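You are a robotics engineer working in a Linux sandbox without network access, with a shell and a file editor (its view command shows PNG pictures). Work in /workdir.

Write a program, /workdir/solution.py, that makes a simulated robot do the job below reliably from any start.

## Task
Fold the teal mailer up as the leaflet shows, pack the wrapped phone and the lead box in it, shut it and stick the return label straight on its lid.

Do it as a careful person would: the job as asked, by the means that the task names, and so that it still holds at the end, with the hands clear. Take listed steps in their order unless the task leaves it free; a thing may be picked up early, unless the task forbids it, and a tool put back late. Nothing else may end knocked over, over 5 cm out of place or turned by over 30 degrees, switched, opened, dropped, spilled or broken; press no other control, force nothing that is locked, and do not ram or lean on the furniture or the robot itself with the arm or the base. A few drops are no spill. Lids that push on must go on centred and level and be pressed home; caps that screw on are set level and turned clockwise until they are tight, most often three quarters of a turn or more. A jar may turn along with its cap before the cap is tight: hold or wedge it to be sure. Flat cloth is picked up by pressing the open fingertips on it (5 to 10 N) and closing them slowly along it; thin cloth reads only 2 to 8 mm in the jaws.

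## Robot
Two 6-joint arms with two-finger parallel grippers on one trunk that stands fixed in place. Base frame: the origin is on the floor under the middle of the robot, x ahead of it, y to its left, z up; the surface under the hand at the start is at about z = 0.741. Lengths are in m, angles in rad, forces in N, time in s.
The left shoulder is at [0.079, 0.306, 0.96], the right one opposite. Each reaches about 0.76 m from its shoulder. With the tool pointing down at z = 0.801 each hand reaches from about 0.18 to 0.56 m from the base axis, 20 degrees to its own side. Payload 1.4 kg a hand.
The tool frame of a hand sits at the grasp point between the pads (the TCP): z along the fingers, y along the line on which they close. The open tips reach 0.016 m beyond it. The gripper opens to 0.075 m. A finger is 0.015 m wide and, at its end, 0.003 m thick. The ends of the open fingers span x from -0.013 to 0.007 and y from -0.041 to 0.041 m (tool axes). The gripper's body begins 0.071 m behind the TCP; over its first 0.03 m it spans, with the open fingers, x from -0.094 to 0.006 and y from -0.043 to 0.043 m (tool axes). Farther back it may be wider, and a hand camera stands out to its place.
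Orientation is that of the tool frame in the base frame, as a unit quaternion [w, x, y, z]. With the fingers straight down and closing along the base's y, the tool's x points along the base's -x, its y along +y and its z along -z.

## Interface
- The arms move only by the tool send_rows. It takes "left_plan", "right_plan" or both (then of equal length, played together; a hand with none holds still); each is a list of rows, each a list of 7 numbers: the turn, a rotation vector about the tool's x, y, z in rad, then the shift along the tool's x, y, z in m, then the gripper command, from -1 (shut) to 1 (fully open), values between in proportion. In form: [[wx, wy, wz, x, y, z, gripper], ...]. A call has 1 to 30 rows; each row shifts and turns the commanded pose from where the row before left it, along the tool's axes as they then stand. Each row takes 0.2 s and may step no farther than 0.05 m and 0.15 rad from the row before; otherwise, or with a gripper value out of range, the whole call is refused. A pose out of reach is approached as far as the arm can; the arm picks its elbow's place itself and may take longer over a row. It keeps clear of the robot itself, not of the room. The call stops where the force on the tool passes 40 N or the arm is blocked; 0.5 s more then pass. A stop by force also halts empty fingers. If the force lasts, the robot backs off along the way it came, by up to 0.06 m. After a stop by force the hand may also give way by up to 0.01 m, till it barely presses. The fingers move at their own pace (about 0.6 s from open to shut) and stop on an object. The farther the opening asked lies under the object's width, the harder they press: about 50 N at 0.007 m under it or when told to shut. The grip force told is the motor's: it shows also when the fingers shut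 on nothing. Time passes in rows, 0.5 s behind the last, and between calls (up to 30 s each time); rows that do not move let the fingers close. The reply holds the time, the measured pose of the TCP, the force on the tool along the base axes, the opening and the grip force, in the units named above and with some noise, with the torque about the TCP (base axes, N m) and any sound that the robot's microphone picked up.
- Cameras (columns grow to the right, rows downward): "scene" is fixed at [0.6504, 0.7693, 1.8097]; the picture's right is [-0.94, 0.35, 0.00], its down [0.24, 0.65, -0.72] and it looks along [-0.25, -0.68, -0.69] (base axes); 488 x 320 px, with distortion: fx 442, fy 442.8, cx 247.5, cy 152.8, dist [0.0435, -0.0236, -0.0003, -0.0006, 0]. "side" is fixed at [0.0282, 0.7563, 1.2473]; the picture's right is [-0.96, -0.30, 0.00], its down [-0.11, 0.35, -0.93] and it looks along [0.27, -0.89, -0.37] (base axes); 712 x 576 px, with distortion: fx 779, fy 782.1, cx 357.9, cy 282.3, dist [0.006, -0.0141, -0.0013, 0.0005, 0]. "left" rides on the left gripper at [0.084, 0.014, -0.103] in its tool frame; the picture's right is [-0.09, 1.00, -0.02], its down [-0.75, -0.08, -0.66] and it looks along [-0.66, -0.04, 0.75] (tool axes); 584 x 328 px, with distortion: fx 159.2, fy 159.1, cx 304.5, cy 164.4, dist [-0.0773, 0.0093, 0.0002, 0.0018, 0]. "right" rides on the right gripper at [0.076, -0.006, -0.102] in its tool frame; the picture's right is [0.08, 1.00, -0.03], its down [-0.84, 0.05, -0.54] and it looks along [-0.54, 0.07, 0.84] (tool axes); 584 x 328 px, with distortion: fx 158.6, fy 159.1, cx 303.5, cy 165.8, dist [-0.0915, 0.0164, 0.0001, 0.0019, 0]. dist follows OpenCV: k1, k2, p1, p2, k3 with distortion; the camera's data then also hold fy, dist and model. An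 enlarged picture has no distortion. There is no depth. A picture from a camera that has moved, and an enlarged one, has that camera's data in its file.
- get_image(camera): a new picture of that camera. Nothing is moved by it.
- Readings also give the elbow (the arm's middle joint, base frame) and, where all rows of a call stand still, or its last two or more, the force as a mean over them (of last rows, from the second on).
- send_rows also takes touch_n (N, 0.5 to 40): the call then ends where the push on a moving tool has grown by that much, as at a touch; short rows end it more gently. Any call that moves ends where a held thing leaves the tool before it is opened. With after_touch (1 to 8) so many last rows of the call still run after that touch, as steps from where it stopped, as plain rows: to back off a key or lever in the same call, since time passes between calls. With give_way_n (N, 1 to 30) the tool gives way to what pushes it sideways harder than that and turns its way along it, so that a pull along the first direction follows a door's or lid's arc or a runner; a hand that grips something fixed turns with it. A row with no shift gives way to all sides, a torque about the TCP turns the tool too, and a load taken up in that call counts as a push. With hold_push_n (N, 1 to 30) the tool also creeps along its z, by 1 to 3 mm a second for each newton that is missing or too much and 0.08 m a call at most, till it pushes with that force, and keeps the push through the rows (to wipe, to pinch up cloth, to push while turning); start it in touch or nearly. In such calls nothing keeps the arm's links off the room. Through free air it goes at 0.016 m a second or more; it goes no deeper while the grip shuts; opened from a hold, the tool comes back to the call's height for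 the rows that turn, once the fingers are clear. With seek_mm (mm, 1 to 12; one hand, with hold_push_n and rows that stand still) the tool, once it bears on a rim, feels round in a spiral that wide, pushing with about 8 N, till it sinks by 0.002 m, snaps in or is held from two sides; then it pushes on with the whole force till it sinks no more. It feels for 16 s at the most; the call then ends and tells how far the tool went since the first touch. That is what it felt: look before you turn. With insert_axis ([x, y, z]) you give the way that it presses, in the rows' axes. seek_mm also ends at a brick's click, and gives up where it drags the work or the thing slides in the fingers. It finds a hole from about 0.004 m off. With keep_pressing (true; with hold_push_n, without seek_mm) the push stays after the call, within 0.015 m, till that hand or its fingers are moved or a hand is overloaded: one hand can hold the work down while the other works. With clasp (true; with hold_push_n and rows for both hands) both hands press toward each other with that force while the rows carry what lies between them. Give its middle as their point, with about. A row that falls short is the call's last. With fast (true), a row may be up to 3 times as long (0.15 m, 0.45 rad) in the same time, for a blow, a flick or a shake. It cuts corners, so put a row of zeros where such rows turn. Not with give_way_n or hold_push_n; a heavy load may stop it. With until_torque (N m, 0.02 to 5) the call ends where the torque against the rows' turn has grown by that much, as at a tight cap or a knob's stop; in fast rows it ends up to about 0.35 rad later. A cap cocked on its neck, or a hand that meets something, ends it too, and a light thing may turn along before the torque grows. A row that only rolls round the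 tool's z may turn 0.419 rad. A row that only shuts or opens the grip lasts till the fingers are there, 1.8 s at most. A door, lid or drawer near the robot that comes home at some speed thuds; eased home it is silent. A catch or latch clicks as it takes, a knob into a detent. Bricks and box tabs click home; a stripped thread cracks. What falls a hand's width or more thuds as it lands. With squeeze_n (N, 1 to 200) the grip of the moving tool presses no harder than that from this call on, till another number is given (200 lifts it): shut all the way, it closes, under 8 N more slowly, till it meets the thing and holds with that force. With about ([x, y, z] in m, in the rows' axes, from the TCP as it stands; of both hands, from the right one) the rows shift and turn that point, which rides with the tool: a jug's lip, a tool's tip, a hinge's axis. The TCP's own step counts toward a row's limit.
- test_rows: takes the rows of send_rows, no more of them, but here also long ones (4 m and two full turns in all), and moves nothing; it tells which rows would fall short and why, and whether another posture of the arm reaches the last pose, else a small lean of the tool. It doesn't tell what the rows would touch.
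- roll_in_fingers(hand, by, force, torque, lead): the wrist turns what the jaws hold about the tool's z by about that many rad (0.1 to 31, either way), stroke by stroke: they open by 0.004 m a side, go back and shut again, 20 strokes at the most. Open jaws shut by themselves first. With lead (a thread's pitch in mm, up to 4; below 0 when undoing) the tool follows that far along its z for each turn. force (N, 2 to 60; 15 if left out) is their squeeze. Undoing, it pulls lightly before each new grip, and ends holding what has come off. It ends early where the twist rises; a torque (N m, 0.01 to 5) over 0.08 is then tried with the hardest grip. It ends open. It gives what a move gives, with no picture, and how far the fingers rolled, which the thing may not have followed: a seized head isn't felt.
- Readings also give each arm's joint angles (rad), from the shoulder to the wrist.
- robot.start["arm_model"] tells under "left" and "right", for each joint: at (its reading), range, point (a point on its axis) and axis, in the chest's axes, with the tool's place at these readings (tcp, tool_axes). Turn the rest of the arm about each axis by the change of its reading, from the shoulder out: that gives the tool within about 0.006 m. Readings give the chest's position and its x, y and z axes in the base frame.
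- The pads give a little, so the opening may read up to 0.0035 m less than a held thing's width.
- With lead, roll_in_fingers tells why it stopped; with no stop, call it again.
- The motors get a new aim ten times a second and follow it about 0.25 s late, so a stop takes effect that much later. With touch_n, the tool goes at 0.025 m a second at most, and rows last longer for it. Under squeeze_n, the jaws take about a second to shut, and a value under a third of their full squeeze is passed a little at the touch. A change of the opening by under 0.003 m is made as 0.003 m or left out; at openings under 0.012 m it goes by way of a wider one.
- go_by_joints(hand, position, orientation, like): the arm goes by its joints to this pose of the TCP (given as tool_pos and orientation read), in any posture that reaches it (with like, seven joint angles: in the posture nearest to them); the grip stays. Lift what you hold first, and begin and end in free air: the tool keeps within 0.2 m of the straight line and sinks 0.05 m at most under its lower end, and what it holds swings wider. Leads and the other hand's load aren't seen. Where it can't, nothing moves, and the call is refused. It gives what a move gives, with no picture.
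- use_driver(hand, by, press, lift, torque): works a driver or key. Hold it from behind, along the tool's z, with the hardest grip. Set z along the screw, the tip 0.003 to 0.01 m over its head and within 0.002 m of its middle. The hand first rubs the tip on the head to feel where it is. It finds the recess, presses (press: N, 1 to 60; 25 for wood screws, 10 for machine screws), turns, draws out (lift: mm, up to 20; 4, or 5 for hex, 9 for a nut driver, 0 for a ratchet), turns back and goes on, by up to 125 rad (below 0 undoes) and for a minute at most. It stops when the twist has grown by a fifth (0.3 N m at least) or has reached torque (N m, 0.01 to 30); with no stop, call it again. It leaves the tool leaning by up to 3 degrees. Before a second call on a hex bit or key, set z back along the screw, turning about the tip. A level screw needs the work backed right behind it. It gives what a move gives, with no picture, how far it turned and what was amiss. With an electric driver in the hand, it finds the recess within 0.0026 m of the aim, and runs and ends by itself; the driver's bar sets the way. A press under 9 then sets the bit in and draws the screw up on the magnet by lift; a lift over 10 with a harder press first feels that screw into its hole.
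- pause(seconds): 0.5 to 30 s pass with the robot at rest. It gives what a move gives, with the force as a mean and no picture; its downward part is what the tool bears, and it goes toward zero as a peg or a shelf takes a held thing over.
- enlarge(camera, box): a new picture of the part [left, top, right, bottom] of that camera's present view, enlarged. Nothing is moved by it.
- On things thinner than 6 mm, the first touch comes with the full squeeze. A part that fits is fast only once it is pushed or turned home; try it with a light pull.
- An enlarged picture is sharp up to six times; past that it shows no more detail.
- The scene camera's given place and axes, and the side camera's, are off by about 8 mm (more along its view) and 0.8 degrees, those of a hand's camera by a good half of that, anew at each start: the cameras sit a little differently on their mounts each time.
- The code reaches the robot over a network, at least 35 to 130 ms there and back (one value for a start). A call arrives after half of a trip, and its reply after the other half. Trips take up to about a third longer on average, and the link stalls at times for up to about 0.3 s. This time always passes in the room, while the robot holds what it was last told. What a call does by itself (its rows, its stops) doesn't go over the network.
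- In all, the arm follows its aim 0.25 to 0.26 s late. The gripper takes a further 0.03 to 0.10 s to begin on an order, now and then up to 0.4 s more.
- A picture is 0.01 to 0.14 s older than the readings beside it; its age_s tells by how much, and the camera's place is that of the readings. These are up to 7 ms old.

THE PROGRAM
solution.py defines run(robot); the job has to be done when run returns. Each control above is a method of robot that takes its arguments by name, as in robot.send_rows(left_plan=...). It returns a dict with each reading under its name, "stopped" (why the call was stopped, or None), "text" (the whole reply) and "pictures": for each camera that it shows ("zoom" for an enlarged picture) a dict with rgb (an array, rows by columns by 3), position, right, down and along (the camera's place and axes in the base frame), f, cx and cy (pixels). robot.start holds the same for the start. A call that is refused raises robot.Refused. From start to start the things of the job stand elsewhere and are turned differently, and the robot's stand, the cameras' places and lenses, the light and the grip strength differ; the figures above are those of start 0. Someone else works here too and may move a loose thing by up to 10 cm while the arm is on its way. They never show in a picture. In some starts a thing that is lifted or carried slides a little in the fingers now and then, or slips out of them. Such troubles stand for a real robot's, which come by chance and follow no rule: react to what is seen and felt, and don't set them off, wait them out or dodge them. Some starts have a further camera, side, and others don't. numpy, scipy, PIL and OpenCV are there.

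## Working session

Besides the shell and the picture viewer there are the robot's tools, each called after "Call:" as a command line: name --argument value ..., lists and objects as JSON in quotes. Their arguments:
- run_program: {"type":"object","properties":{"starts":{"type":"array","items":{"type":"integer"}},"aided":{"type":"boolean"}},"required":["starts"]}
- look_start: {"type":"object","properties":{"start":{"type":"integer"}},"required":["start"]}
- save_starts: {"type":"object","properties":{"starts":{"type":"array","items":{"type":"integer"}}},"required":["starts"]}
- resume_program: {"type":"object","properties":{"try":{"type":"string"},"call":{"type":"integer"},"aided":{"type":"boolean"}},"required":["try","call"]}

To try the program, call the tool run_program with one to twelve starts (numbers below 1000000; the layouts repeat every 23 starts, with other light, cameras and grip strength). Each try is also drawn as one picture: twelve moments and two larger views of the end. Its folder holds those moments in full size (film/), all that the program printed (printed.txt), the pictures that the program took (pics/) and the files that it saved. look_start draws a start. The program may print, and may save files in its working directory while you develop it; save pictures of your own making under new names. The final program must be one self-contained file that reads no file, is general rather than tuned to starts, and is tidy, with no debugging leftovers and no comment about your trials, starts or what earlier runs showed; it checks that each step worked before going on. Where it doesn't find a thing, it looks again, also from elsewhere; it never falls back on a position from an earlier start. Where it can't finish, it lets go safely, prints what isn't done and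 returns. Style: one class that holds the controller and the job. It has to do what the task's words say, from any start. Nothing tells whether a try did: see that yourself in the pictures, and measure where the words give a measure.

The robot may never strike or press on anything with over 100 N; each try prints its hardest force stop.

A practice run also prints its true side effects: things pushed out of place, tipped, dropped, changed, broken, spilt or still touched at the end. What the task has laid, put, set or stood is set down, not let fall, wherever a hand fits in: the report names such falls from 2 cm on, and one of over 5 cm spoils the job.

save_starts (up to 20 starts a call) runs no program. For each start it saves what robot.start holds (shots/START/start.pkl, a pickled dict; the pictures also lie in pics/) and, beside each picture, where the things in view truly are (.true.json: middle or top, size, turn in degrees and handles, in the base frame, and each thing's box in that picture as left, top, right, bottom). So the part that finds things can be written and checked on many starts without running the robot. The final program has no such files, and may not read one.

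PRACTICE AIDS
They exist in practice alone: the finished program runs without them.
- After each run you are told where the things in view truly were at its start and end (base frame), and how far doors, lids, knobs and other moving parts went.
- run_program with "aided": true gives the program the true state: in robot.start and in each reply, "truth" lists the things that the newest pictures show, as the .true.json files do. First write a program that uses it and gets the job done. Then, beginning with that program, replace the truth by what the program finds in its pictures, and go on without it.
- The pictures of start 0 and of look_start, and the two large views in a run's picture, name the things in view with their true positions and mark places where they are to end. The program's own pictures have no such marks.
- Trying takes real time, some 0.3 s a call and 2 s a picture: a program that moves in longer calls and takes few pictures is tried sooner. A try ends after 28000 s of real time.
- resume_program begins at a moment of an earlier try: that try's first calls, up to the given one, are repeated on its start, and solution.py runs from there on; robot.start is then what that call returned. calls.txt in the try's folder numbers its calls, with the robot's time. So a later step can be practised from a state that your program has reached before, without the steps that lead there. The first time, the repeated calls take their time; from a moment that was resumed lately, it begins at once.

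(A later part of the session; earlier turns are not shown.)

Call:
run_program --starts '[37,40,42,45,46,47]' --aided true

```text
start 37: the program ran to its end; ended at 1211 s after 935 calls; force stops 0; side effects: none; picture: runs/120_start37/film.png
truly, at the start (base frame, m): teal mailer middle [0.36, -0.04, 0.737], turned -100.0 degrees; wrapped phone middle [0.601, 0.161, 0.744], turned -140.0 degrees; teal mailer inside top [0.364, -0.041, 0.738], turned -100.0 degrees; lead box middle [0.392, 0.243, 0.745], turned -154.0 degrees; return label middle [0.521, -0.296, 0.811], turned -110.0 degrees; teal mailer left inner wall middle [0.391, 0.139, 0.737], turned to 0.0 degrees (shut 90.0, open 0.0); teal mailer left wall top middle [0.386, 0.109, 0.737], turned to 0.0 degrees (shut 90.0, open 0.0); teal mailer left front ear middle [0.297, 0.085, 0.737], turned to -0.0 degrees (shut 90.0, open 0.0); teal mailer left outer wall middle [0.381, 0.078, 0.737], turned to -0.0 degrees (shut 90.0, open 0.0); teal mailer right front ear middle [0.258, -0.137, 0.737], turned to -0.0 degrees (shut 90.0, open 0.0); teal mailer right outer wall middle [0.339, -0.159, 0.737], turned to -0.0 degrees (shut 90.0, open 0.0); teal mailer right wall top middle [0.334, -0.189, 0.737], turned to 0.0 degrees (shut 90.0, open 0.0); teal mailer left back ear middle [0.462, 0.057, 0.737], turned to 0.0 degrees (shut 90.0, open 0.0); teal mailer right inner wall middle [0.329, -0.22, 0.737], turned to 0.0 degrees (shut 90.0, open 0.0); teal mailer front wall middle [0.277, -0.026, 0.737], turned to 0.0 degrees (shut 90.0, open 0.0); teal mailer right back ear middle [0.423, -0.166, 0.737], turned to 0.0 degrees (shut 90.0, open 0.0)
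truly, at the end (base frame, m): teal mailer middle [0.43, 0.113, 0.737], turned -87.0 degrees; wrapped phone middle [0.399, 0.434, 0.744], turned -91.0 degrees; teal mailer inside top [0.434, 0.113, 0.738], turned -87.0 degrees; lead box middle [0.302, 0.423, 0.745], turned -90.0 degrees; return label middle [0.521, -0.296, 0.811], turned -110.0 degrees; teal mailer right wall top middle [0.437, -0.015, 0.784], turned to 15.1 degrees (shut 90.0, open 0.0); teal mailer right inner wall middle [0.436, 0.01, 0.797], turned to 90.7 degrees (shut 90.0, open 0.0); teal mailer left wall top middle [0.425, 0.201, 0.795], turned to 89.5 degrees (shut 90.0, open 0.0); teal mailer left lid wing middle [0.482, 0.22, 0.851], turned to 0.6 degrees (shut 90.0, open 0.0); teal mailer right front ear middle [0.403, 0.021, 0.765], turned to 87.0 degrees (shut 90.0, open 0.0); teal mailer left front ear middle [0.393, 0.199, 0.765], turned to 89.5 degrees (shut 90.0, open 0.0); teal mailer right lid wing middle [0.493, 0.012, 0.851], turned to -1.0 degrees (shut 90.0, open 0.0); teal mailer right outer wall middle [0.436, 0.004, 0.759], turned to 51.1 degrees (shut 90.0, open 0.0); teal mailer left outer wall middle [0.425, 0.203, 0.766], turned to 89.6 degrees (shut 90.0, open 0.0); teal mailer left inner wall middle [0.425, 0.199, 0.766], turned to 91.0 degrees (shut 90.0, open 0.0); teal mailer left back ear middle [0.457, 0.203, 0.764], turned to 89.5 degrees (shut 90.0, open 0.0)
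truly, parts that move: teal mailer left inner wall turns from 90 (shut) to 0 (open) degrees: 0 at the start, 0 to 101.7 on the way, 91 at the end; teal mailer left wall top turns from 90 (shut) to 0 (open) degrees: 0 at the start, 0 to 103.5 on the way, 89.5 at the end; teal mailer left front ear turns from 90 (shut) to 0 (open) degrees: -0 at the start, -8.7 to 157.8 on the way, 89.5 at the end; teal mailer left outer wall turns from 90 (shut) to 0 (open) degrees: -0 at the start, -0 to 90.4 on the way, 89.6 at the end; teal mailer right front ear turns from 90 (shut) to 0 (open) degrees: -0 at the start, -8.7 to 150.7 on the way, 87 at the end; teal mailer right outer wall turns from 90 (shut) to 0 (open) degrees: -0 at the start, -0 to 90.5 on the way, 51.1 at the end; teal mailer right wall top turns from 90 (shut) to 0 (open) degrees: 0 at the start, -26.9 to 101 on the way, 15.1 at the end; teal mailer left back ear turns from 90 (shut) to 0 (open) degrees: 0 at the start, -19 to 152.4 on the way, 89.5 at the end

start 40: the program ran to its end; ended at 1202 s after 925 calls; force stops 0; side effects: none; picture: runs/120_start40/film.png
truly, at the start (base frame, m): teal mailer middle [0.326, -0.106, 0.735], turned -107.0 degrees; wrapped phone middle [0.552, 0.179, 0.743], turned -81.0 degrees; teal mailer inside top [0.33, -0.108, 0.736], turned -107.0 degrees; lead box middle [0.452, 0.144, 0.744], turned -60.0 degrees; return label middle [0.547, -0.322, 0.809], turned -118.0 degrees; teal mailer right back ear middle [0.373, -0.239, 0.735], turned to 0.0 degrees (shut 90.0, open 0.0); teal mailer left inner wall middle [0.38, 0.068, 0.735], turned to 0.0 degrees (shut 90.0, open 0.0); teal mailer right outer wall middle [0.291, -0.221,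 0.735], turned to -0.0 degrees (shut 90.0, open 0.0); teal mailer back wall middle [0.408, -0.131, 0.735], turned to -0.0 degrees (shut 90.0, open 0.0); teal mailer left wall top middle [0.371, 0.038, 0.735], turned to 0.0 degrees (shut 90.0, open 0.0); teal mailer left front ear middle [0.28, 0.026, 0.735], turned to -0.0 degrees (shut 90.0, open 0.0); teal mailer right wall top middle [0.282, -0.251, 0.735], turned to 0.0 degrees (shut 90.0, open 0.0); teal mailer left outer wall middle [0.361, 0.008, 0.735], turned to -0.0 degrees (shut 90.0, open 0.0); teal mailer right inner wall middle [0.273, -0.28, 0.735], turned to 0.0 degrees (shut 90.0, open 0.0); teal mailer right lid wing middle [0.459, -0.256, 0.735], turned to 0.0 degrees (shut 90.0, open 0.0); teal mailer lid middle [0.488, -0.156, 0.735], turned to -0.0 degrees (shut 90.0, open 0.0)
truly, at the end (base frame, m): teal mailer middle [0.444, 0.093, 0.735], turned -90.0 degrees; wrapped phone middle [0.417, 0.395, 0.743], turned -90.0 degrees; teal mailer inside top [0.448, 0.093, 0.736], turned -90.0 degrees; lead box middle [0.315, 0.398, 0.744], turned -91.0 degrees; return label middle [0.547, -0.322, 0.809], turned -118.0 degrees; teal mailer right wall top middle [0.444, -0.035, 0.783], turned to 14.5 degrees (shut 90.0, open 0.0); teal mailer right inner wall middle [0.444, -0.011, 0.799], turned to 84.0 degrees (shut 90.0, open 0.0); teal mailer right front ear middle [0.412, 0.004, 0.763], turned to 86.5 degrees (shut 90.0, open 0.0); teal mailer left wall top middle [0.445, 0.182, 0.794], turned to 88.2 degrees (shut 90.0, open 0.0); teal mailer right lid wing middle [0.505, -0.011, 0.85], turned to -0.9 degrees (shut 90.0, open 0.0); teal mailer right outer wall middle [0.444, -0.016, 0.758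], turned to 51.2 degrees (shut 90.0, open 0.0); teal mailer left front ear middle [0.413, 0.182, 0.763], turned to 89.5 degrees (shut 90.0, open 0.0); teal mailer left lid wing middle [0.506, 0.197, 0.85], turned to -1.3 degrees (shut 90.0, open 0.0); teal mailer left outer wall middle [0.445, 0.184, 0.765], turned to 89.6 degrees (shut 90.0, open 0.0); teal mailer left inner wall middle [0.445, 0.18, 0.765], turned to 92.2 degrees (shut 90.0, open 0.0); teal mailer right back ear middle [0.477, 0.004, 0.764], turned to 87.5 degrees (shut 90.0, open 0.0)
truly, parts that move: teal mailer right back ear turns from 90 (shut) to 0 (open) degrees: 0 at the start, -8 to 151.6 on the way, 87.5 at the end; teal mailer left inner wall turns from 90 (shut) to 0 (open) degrees: 0 at the start, 0 to 108.1 on the way, 92.2 at the end; teal mailer right outer wall turns from 90 (shut) to 0 (open) degrees: -0 at the start, -0 to 90.4 on the way, 51.2 at the end; teal mailer back wall turns from 90 (shut) to 0 (open) degrees: -0 at the start, -0 to 149.9 on the way, 87.9 at the end; teal mailer left wall top turns from 90 (shut) to 0 (open) degrees: 0 at the start, 0 to 98.8 on the way, 88.2 at the end; teal mailer left front ear turns from 90 (shut) to 0 (open) degrees: -0 at the start, -16.4 to 157 on the way, 89.5 at the end; teal mailer right wall top turns from 90 (shut) to 0 (open) degrees: 0 at the start, -22 to 101.4 on the way, 14.5 at the end; teal mailer left outer wall turns from 90 (shut) to 0 (open) degrees: -0 at the start, -0 to 90.7 on the way, 89.6 at the end

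start 42: the program ran to its end; ended at 1198 s after 919 calls; force stops 0; side effects: none; picture: runs/120_start42/film.png
truly, at the start (base frame, m): teal mailer middle [0.451, -0.035, 0.749], turned -102.0 degrees; wrapped phone middle [0.607, 0.134, 0.757], turned -123.0 degrees; teal mailer inside top [0.455, -0.035, 0.75], turned -102.0 degrees; lead box middle [0.342, 0.175, 0.757], turned -96.0 degrees; return label middle [0.564, -0.318, 0.823], turned -109.0 degrees; teal mailer left front ear middle [0.392, 0.093, 0.749], turned to -0.0 degrees (shut 90.0, open 0.0); teal mailer front wall middle [0.368, -0.017, 0.749], turned to 0.0 degrees (shut 90.0, open 0.0); teal mailer left outer wall middle [0.475, 0.083, 0.749], turned to -0.0 degrees (shut 90.0, open 0.0); teal mailer left wall top middle [0.482, 0.113, 0.749], turned to -0.0 degrees (shut 90.0, open 0.0); teal mailer left inner wall middle [0.488, 0.144, 0.749], turned to -0.0 degrees (shut 90.0, open 0.0); teal mailer right front ear middle [0.346, -0.128, 0.749], turned to -0.0 degrees (shut 90.0, open 0.0); teal mailer right inner wall middle [0.413, -0.213, 0.749], turned to -0.0 degrees (shut 90.0, open 0.0); teal mailer right wall top middle [0.42, -0.183, 0.749], turned to -0.0 degrees (shut 90.0, open 0.0); teal mailer right outer wall middle [0.426, -0.152, 0.749], turned to -0.0 degrees (shut 90.0, open 0.0); teal mailer left back ear middle [0.556, 0.059, 0.749], turned to -0.0 degrees (shut 90.0, open 0.0); teal mailer back wall middle [0.534, -0.052, 0.749], turned to -0.0 degrees (shut 90.0, open 0.0)
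truly, at the end (base frame, m): teal mailer middle [0.452, 0.098, 0.749], turned -92.0 degrees; wrapped phone middle [0.476, 0.403, 0.756], turned -90.0 degrees; teal mailer inside top [0.456, 0.098, 0.75], turned -92.0 degrees; lead box middle [0.376, 0.401, 0.757], turned -90.0 degrees; return label middle [0.564, -0.318, 0.823], turned -109.0 degrees; teal mailer right wall top middle [0.447, -0.03, 0.796], turned to 14.3 degrees (shut 90.0, open 0.0); teal mailer right inner wall middle [0.448, -0.006, 0.812], turned to 85.0 degrees (shut 90.0, open 0.0); teal mailer left wall top middle [0.456, 0.187, 0.807], turned to 90.4 degrees (shut 90.0, open 0.0); teal mailer right front ear middle [0.416, 0.009, 0.777], turned to 86.6 degrees (shut 90.0, open 0.0); teal mailer left front ear middle [0.424, 0.188, 0.777], turned to 89.5 degrees (shut 90.0, open 0.0); teal mailer left lid wing middle [0.515, 0.199, 0.863], turned to -0.7 degrees (shut 90.0, open 0.0); teal mailer right lid wing middle [0.506, -0.009, 0.863], turned to -1.1 degrees (shut 90.0, open 0.0); teal mailer right outer wall middle [0.447, -0.011, 0.772], turned to 51.1 degrees (shut 90.0, open 0.0); teal mailer left outer wall middle [0.456, 0.189, 0.778], turned to 89.6 degrees (shut 90.0, open 0.0); teal mailer left inner wall middle [0.456, 0.184, 0.778], turned to 90.0 degrees (shut 90.0, open 0.0); teal mailer right back ear middle [0.48, 0.007, 0.777], turned to 87.3 degrees (shut 90.0, open 0.0)
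truly, parts that move: teal mailer left front ear turns from 90 (shut) to 0 (open) degrees: -0 at the start, -14 to 152.4 on the way, 89.5 at the end; teal mailer front wall turns from 90 (shut) to 0 (open) degrees: 0 at the start, 0 to 144.7 on the way, 88.5 at the end; teal mailer left outer wall turns from 90 (shut) to 0 (open) degrees: -0 at the start, -0 to 90.5 on the way, 89.6 at the end; teal mailer left wall top turns from 90 (shut) to 0 (open) degrees: -0 at the start, -0 to 101.2 on the way, 90.4 at the end; teal mailer left inner wall turns from 90 (shut) to 0 (open) degrees: -0 at the start, -0 to 102 on the way, 90 at the end; teal mailer right front ear turns from 90 (shut) to 0 (open) degrees: -0 at the start, -14 to 149.9 on the way, 86.6 at the end; teal mailer right inner wall turns from 90 (shut) to 0 (open) degrees: -0 at the start, -0 to 155.1 on the way, 85 at the end; teal mailer right wall top turns from 90 (shut) to 0 (open) degrees: -0 at the start, -25 to 101.3 on the way, 14.3 at the end

start 45: the program ran to its end; ended at 1191 s after 933 calls; force stops 1, the hardest at 40 N; side effects: none; picture: runs/120_start45/film.png
truly, at the start (base frame, m): teal mailer middle [0.314, -0.139, 0.733], turned -79.0 degrees; wrapped phone middle [0.531, 0.098, 0.741], turned -61.0 degrees; teal mailer inside top [0.318, -0.138, 0.734], turned -79.0 degrees; lead box middle [0.305, 0.135, 0.742], turned -44.0 degrees; return label middle [0.489, -0.388, 0.807], turned -98.0 degrees; teal mailer left inner wall middle [0.278, 0.04, 0.733], turned to 0.0 degrees (shut 90.0, open 0.0); teal mailer left wall top middle [0.284, 0.01, 0.733], turned to 0.0 degrees (shut 90.0, open 0.0); teal mailer left back ear middle [0.374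, -0.011, 0.733], turned to 0.0 degrees (shut 90.0, open 0.0); teal mailer left outer wall middle [0.291, -0.021, 0.733], turned to -0.0 degrees (shut 90.0, open 0.0); teal mailer left lid wing middle [0.461, -0.003, 0.733], turned to 0.0 degrees (shut 90.0, open 0.0); teal mailer front wall middle [0.231, -0.155, 0.733], turned to 0.0 degrees (shut 90.0, open 0.0); teal mailer left front ear middle [0.21, -0.044, 0.733], turned to -0.0 degrees (shut 90.0, open 0.0); teal mailer right front ear middle [0.255, -0.266, 0.733], turned to -0.0 degrees (shut 90.0, open 0.0); teal mailer right outer wall middle [0.338, -0.256, 0.733], turned to -0.0 degrees (shut 90.0, open 0.0); teal mailer right wall top middle [0.344, -0.287, 0.733], turned to 0.0 degrees (shut 90.0, open 0.0); teal mailer back wall middle [0.398, -0.122, 0.733], turned to -0.0 degrees (shut 90.0, open 0.0)
truly, at the end (base frame, m): teal mailer middle [0.448, 0.078, 0.733], turned -91.0 degrees; wrapped phone middle [0.411, 0.379, 0.741], turned -90.0 degrees; teal mailer inside top [0.452, 0.078, 0.734], turned -91.0 degrees; lead box middle [0.308, 0.379, 0.743], turned -89.0 degrees; return label middle [0.489, -0.388, 0.807], turned -98.0 degrees; teal mailer left wall top middle [0.45, 0.206, 0.781], turned to 13.9 degrees (shut 90.0, open 0.0); teal mailer left inner wall middle [0.45, 0.18, 0.793], turned to 94.4 degrees (shut 90.0, open 0.0); teal mailer right inner wall middle [0.446, -0.104, 0.734], turned to 0.6 degrees (shut 90.0, open 0.0); teal mailer right front ear middle [0.413, -0.011, 0.763], turned to 86.7 degrees (shut 90.0, open 0.0); teal mailer left front ear middle [0.416, 0.168, 0.763], turned to 88.0 degrees (shut 90.0, open 0.0); teal mailer right wall top middle [0.447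, -0.073, 0.733], turned to 0.5 degrees (shut 90.0, open 0.0); teal mailer left outer wall middle [0.45, 0.187, 0.756], turned to 51.6 degrees (shut 90.0, open 0.0); teal mailer right lid wing middle [0.514, -0.027, 0.847], turned to -1.0 degrees (shut 90.0, open 0.0); teal mailer left lid wing middle [0.516, 0.182, 0.847], turned to -1.9 degrees (shut 90.0, open 0.0); teal mailer right outer wall middle [0.447, -0.042, 0.733], turned to 0.0 degrees (shut 90.0, open 0.0); teal mailer right back ear middle [0.481, -0.012, 0.763], turned to 86.7 degrees (shut 90.0, open 0.0)
truly, parts that move: teal mailer left inner wall turns from 90 (shut) to 0 (open) degrees: 0 at the start, -0.1 to 162.4 on the way, 94.4 at the end; teal mailer left wall top turns from 90 (shut) to 0 (open) degrees: 0 at the start, -34.6 to 101.3 on the way, 13.9 at the end; teal mailer left back ear turns from 90 (shut) to 0 (open) degrees: 0 at the start, -22.4 to 150.5 on the way, 86.8 at the end; teal mailer left outer wall turns from 90 (shut) to 0 (open) degrees: -0 at the start, -0 to 90.7 on the way, 51.6 at the end; teal mailer left lid wing turns from 90 (shut) to 0 (open) degrees: 0 at the start, -29.5 to 22.6 on the way, -1.9 at the end; teal mailer front wall turns from 90 (shut) to 0 (open) degrees: 0 at the start, 0 to 146.3 on the way, 84.8 at the end; teal mailer left front ear turns from 90 (shut) to 0 (open) degrees: -0 at the start, -19.3 to 153.9 on the way, 88 at the end; teal mailer right front ear turns from 90 (shut) to 0 (open) degrees: -0 at the start, -19.3 to 151.9 on the way, 86.7 at the end

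start 46: the program ran to its end; ended at 1226 s after 869 calls; force stops 0; side effects: none; picture: runs/120_start46/film.png
truly, at the start (base frame, m): teal mailer middle [0.268, -0.105, 0.742], turned -62.0 degrees; wrapped phone middle [0.499, 0.028, 0.751], turned -93.0 degrees; teal mailer inside top [0.271, -0.104, 0.743], turned -62.0 degrees; lead box middle [0.38, 0.076, 0.752], turned -162.0 degrees; return label middle [0.363, -0.404, 0.816], turned -117.0 degrees; teal mailer right front ear middle [0.246, -0.244, 0.742], turned to -0.0 degrees (shut 90.0, open 0.0); teal mailer right wall top middle [0.338, -0.239, 0.742], turned to -0.0 degrees (shut 90.0, open 0.0); teal mailer right inner wall middle [0.352, -0.267, 0.742], turned to -0.0 degrees (shut 90.0, open 0.0); teal mailer right outer wall middle [0.323, -0.212, 0.742], turned to -0.0 degrees (shut 90.0, open 0.0); label feeder middle [0.396, -0.421, 0.778], turned -117.0 degrees; teal mailer right back ear middle [0.394, -0.167, 0.742], turned to -0.0 degrees (shut 90.0, open 0.0); teal mailer front wall middle [0.193, -0.145, 0.742], turned to -0.0 degrees (shut 90.0, open 0.0); teal mailer back wall middle [0.343, -0.066, 0.742], turned to -0.0 degrees (shut 90.0, open 0.0); green wide plug middle [0.26, -0.506, 0.745], turned 130.0 degrees; teal mailer right lid wing middle [0.467, -0.118, 0.742], turned to 0.0 degrees (shut 90.0, open 0.0); blue wide plug middle [0.281, -0.528, 0.746], turned 167.0 degrees
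truly, at the end (base frame, m): teal mailer middle [0.435, 0.075, 0.742], turned -90.0 degrees; wrapped phone middle [0.409, 0.382, 0.749], turned -91.0 degrees; teal mailer inside top [0.439, 0.075, 0.743], turned -90.0 degrees; lead box middle [0.307, 0.384, 0.75], turned -92.0 degrees; return label middle [0.363, -0.404, 0.816], turned -117.0 degrees; teal mailer right wall top middle [0.435, -0.014, 0.801], turned to 73.2 degrees (shut 90.0, open 0.0); teal mailer left wall top middle [0.435, 0.163, 0.8], turned to 91.1 degrees (shut 90.0, open 0.0); teal mailer right front ear middle [0.403, -0.014, 0.77], turned to 89.5 degrees (shut 90.0, open 0.0); teal mailer left front ear middle [0.403, 0.163, 0.77], turned to 89.5 degrees (shut 90.0, open 0.0); teal mailer right lid wing middle [0.497, -0.03, 0.856], turned to -0.8 degrees (shut 90.0, open 0.0); teal mailer left lid wing middle [0.498, 0.179, 0.856], turned to -2.2 degrees (shut 90.0, open 0.0); teal mailer right outer wall middle [0.435, -0.016, 0.771], turned to 89.6 degrees (shut 90.0, open 0.0); teal mailer left outer wall middle [0.435, 0.166, 0.771], turned to 89.6 degrees (shut 90.0, open 0.0); teal mailer right inner wall middle [0.435, -0.01, 0.773], turned to 104.0 degrees (shut 90.0, open 0.0); teal mailer left inner wall middle [0.435, 0.161, 0.771], turned to 89.3 degrees (shut 90.0, open 0.0); teal mailer right back ear middle [0.468, -0.014, 0.771], turned to 89.5 degrees (shut 90.0, open 0.0)
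truly, parts that move: teal mailer right front ear turns from 90 (shut) to 0 (open) degrees: -0 at the start, -18.2 to 149.6 on the way, 89.5 at the end; teal mailer right wall top turns from 90 (shut) to 0 (open) degrees: -0 at the start, -0 to 104.7 on the way, 73.2 at the end; teal mailer right inner wall turns from 90 (shut) to 0 (open) degrees: -0 at the start, -0 to 106.4 on the way, 104 at the end; teal mailer right outer wall turns from 90 (shut) to 0 (open) degrees: -0 at the start, -0 to 90.4 on the way, 89.6 at the end; teal mailer right back ear turns from 90 (shut) to 0 (open) degrees: -0 at the start, -7.9 to 153.1 on the way, 89.5 at the end; teal mailer front wall turns from 90 (shut) to 0 (open) degrees: -0 at the start, -0 to 145.9 on the way, 89 at the end; teal mailer back wall turns from 90 (shut) to 0 (open) degrees: -0 at the start, -0 to 150.6 on the way, 87.3 at the end; teal mailer right lid wing turns from 90 (shut) to 0 (open) degrees: 0 at the start, -4.1 to 0.4 on the way, -0.8 at the end

start 47: the program ran to its end; ended at 1269 s after 938 calls; force stops 0; side effects: none; picture: runs/120_start47/film.png
truly, at the start (base frame, m): teal mailer middle [0.42, -0.058, 0.734], turned -49.0 degrees; wrapped phone middle [0.592, 0.211, 0.743], turned -107.0 degrees; teal mailer inside top [0.423, -0.055, 0.735], turned -49.0 degrees; lead box middle [0.364, 0.282, 0.744], turned 158.0 degrees; return label middle [0.577, -0.269, 0.808], turned -122.0 degrees; teal mailer front wall middle [0.356, -0.113, 0.734], turned to -0.0 degrees (shut 90.0, open 0.0); teal mailer left front ear middle [0.283, -0.027, 0.734], turned to 0.0 degrees (shut 90.0, open 0.0); teal mailer left outer wall middle [0.342, 0.033, 0.734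], turned to 0.0 degrees (shut 90.0, open 0.0); teal mailer right front ear middle [0.431, -0.198, 0.734], turned to -0.0 degrees (shut 90.0, open 0.0); teal mailer left wall top middle [0.321, 0.057, 0.734], turned to -0.0 degrees (shut 90.0, open 0.0); teal mailer left inner wall middle [0.301, 0.08, 0.734], turned to -0.0 degrees (shut 90.0, open 0.0); teal mailer right outer wall middle [0.499, -0.148, 0.734], turned to -0.0 degrees (shut 90.0, open 0.0); teal mailer back wall middle [0.485, -0.002, 0.734], turned to -0.0 degrees (shut 90.0, open 0.0); teal mailer left back ear middle [0.409, 0.082, 0.734], turned to 0.0 degrees (shut 90.0, open 0.0); teal mailer right wall top middle [0.519, -0.172, 0.734], turned to -0.0 degrees (shut 90.0, open 0.0); teal mailer right back ear middle [0.557, -0.088, 0.734], turned to -0.0 degrees (shut 90.0, open 0.0)
truly, at the end (base frame, m): teal mailer middle [0.437, 0.122, 0.734], turned -92.0 degrees; wrapped phone middle [0.448, 0.422, 0.742], turned -90.0 degrees; teal mailer inside top [0.441, 0.122, 0.735], turned -92.0 degrees; lead box middle [0.344, 0.413, 0.744], turned 89.0 degrees; return label middle [0.577, -0.269, 0.808], turned -122.0 degrees; teal mailer right front ear middle [0.401, 0.033, 0.764], turned to 87.4 degrees (shut 90.0, open 0.0); teal mailer left inner wall middle [0.441, 0.233, 0.803], turned to 86.0 degrees (shut 90.0, open 0.0); teal mailer left wall top middle [0.441, 0.252, 0.78], turned to -2.1 degrees (shut 90.0, open 0.0); teal mailer right inner wall middle [0.432, -0.06, 0.735], turned to 0.6 degrees (shut 90.0, open 0.0); teal mailer right wall top middle [0.433, -0.03, 0.734], turned to 0.6 degrees (shut 90.0, open 0.0); teal mailer right lid wing middle [0.505, 0.016, 0.848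], turned to -0.8 degrees (shut 90.0, open 0.0); teal mailer right outer wall middle [0.434, 0.002, 0.734], turned to -0.0 degrees (shut 90.0, open 0.0); teal mailer left front ear middle [0.406, 0.214, 0.764], turned to 84.2 degrees (shut 90.0, open 0.0); teal mailer left outer wall middle [0.441, 0.231, 0.756], turned to 49.8 degrees (shut 90.0, open 0.0); teal mailer right back ear middle [0.47, 0.032, 0.764], turned to 88.2 degrees (shut 90.0, open 0.0); teal mailer left lid wing middle [0.51, 0.224, 0.848], turned to -0.2 degrees (shut 90.0, open 0.0)
truly, parts that move: teal mailer front wall turns from 90 (shut) to 0 (open) degrees: -0 at the start, -0 to 147.4 on the way, 85.3 at the end; teal mailer left front ear turns from 90 (shut) to 0 (open) degrees: 0 at the start, -22.5 to 147.7 on the way, 84.2 at the end; teal mailer left outer wall turns from 90 (shut) to 0 (open) degrees: 0 at the start, 0 to 90.5 on the way, 49.8 at the end; teal mailer right front ear turns from 90 (shut) to 0 (open) degrees: -0 at the start, -22.5 to 151.6 on the way, 87.4 at the end; teal mailer left wall top turns from 90 (shut) to 0 (open) degrees: -0 at the start, -22.8 to 101.4 on the way, -2.1 at the end; teal mailer left inner wall turns from 90 (shut) to 0 (open) degrees: -0 at the start, -0 to 151.9 on the way, 86 at the end; teal mailer right outer wall turns from 90 (shut) to 0 (open) degrees: -0 at the start, -0 to 11.9 on the way, -0 at the end; teal mailer back wall turns from 90 (shut) to 0 (open) degrees: -0 at the start, -0 to 148.3 on the way, 83 at the end
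```

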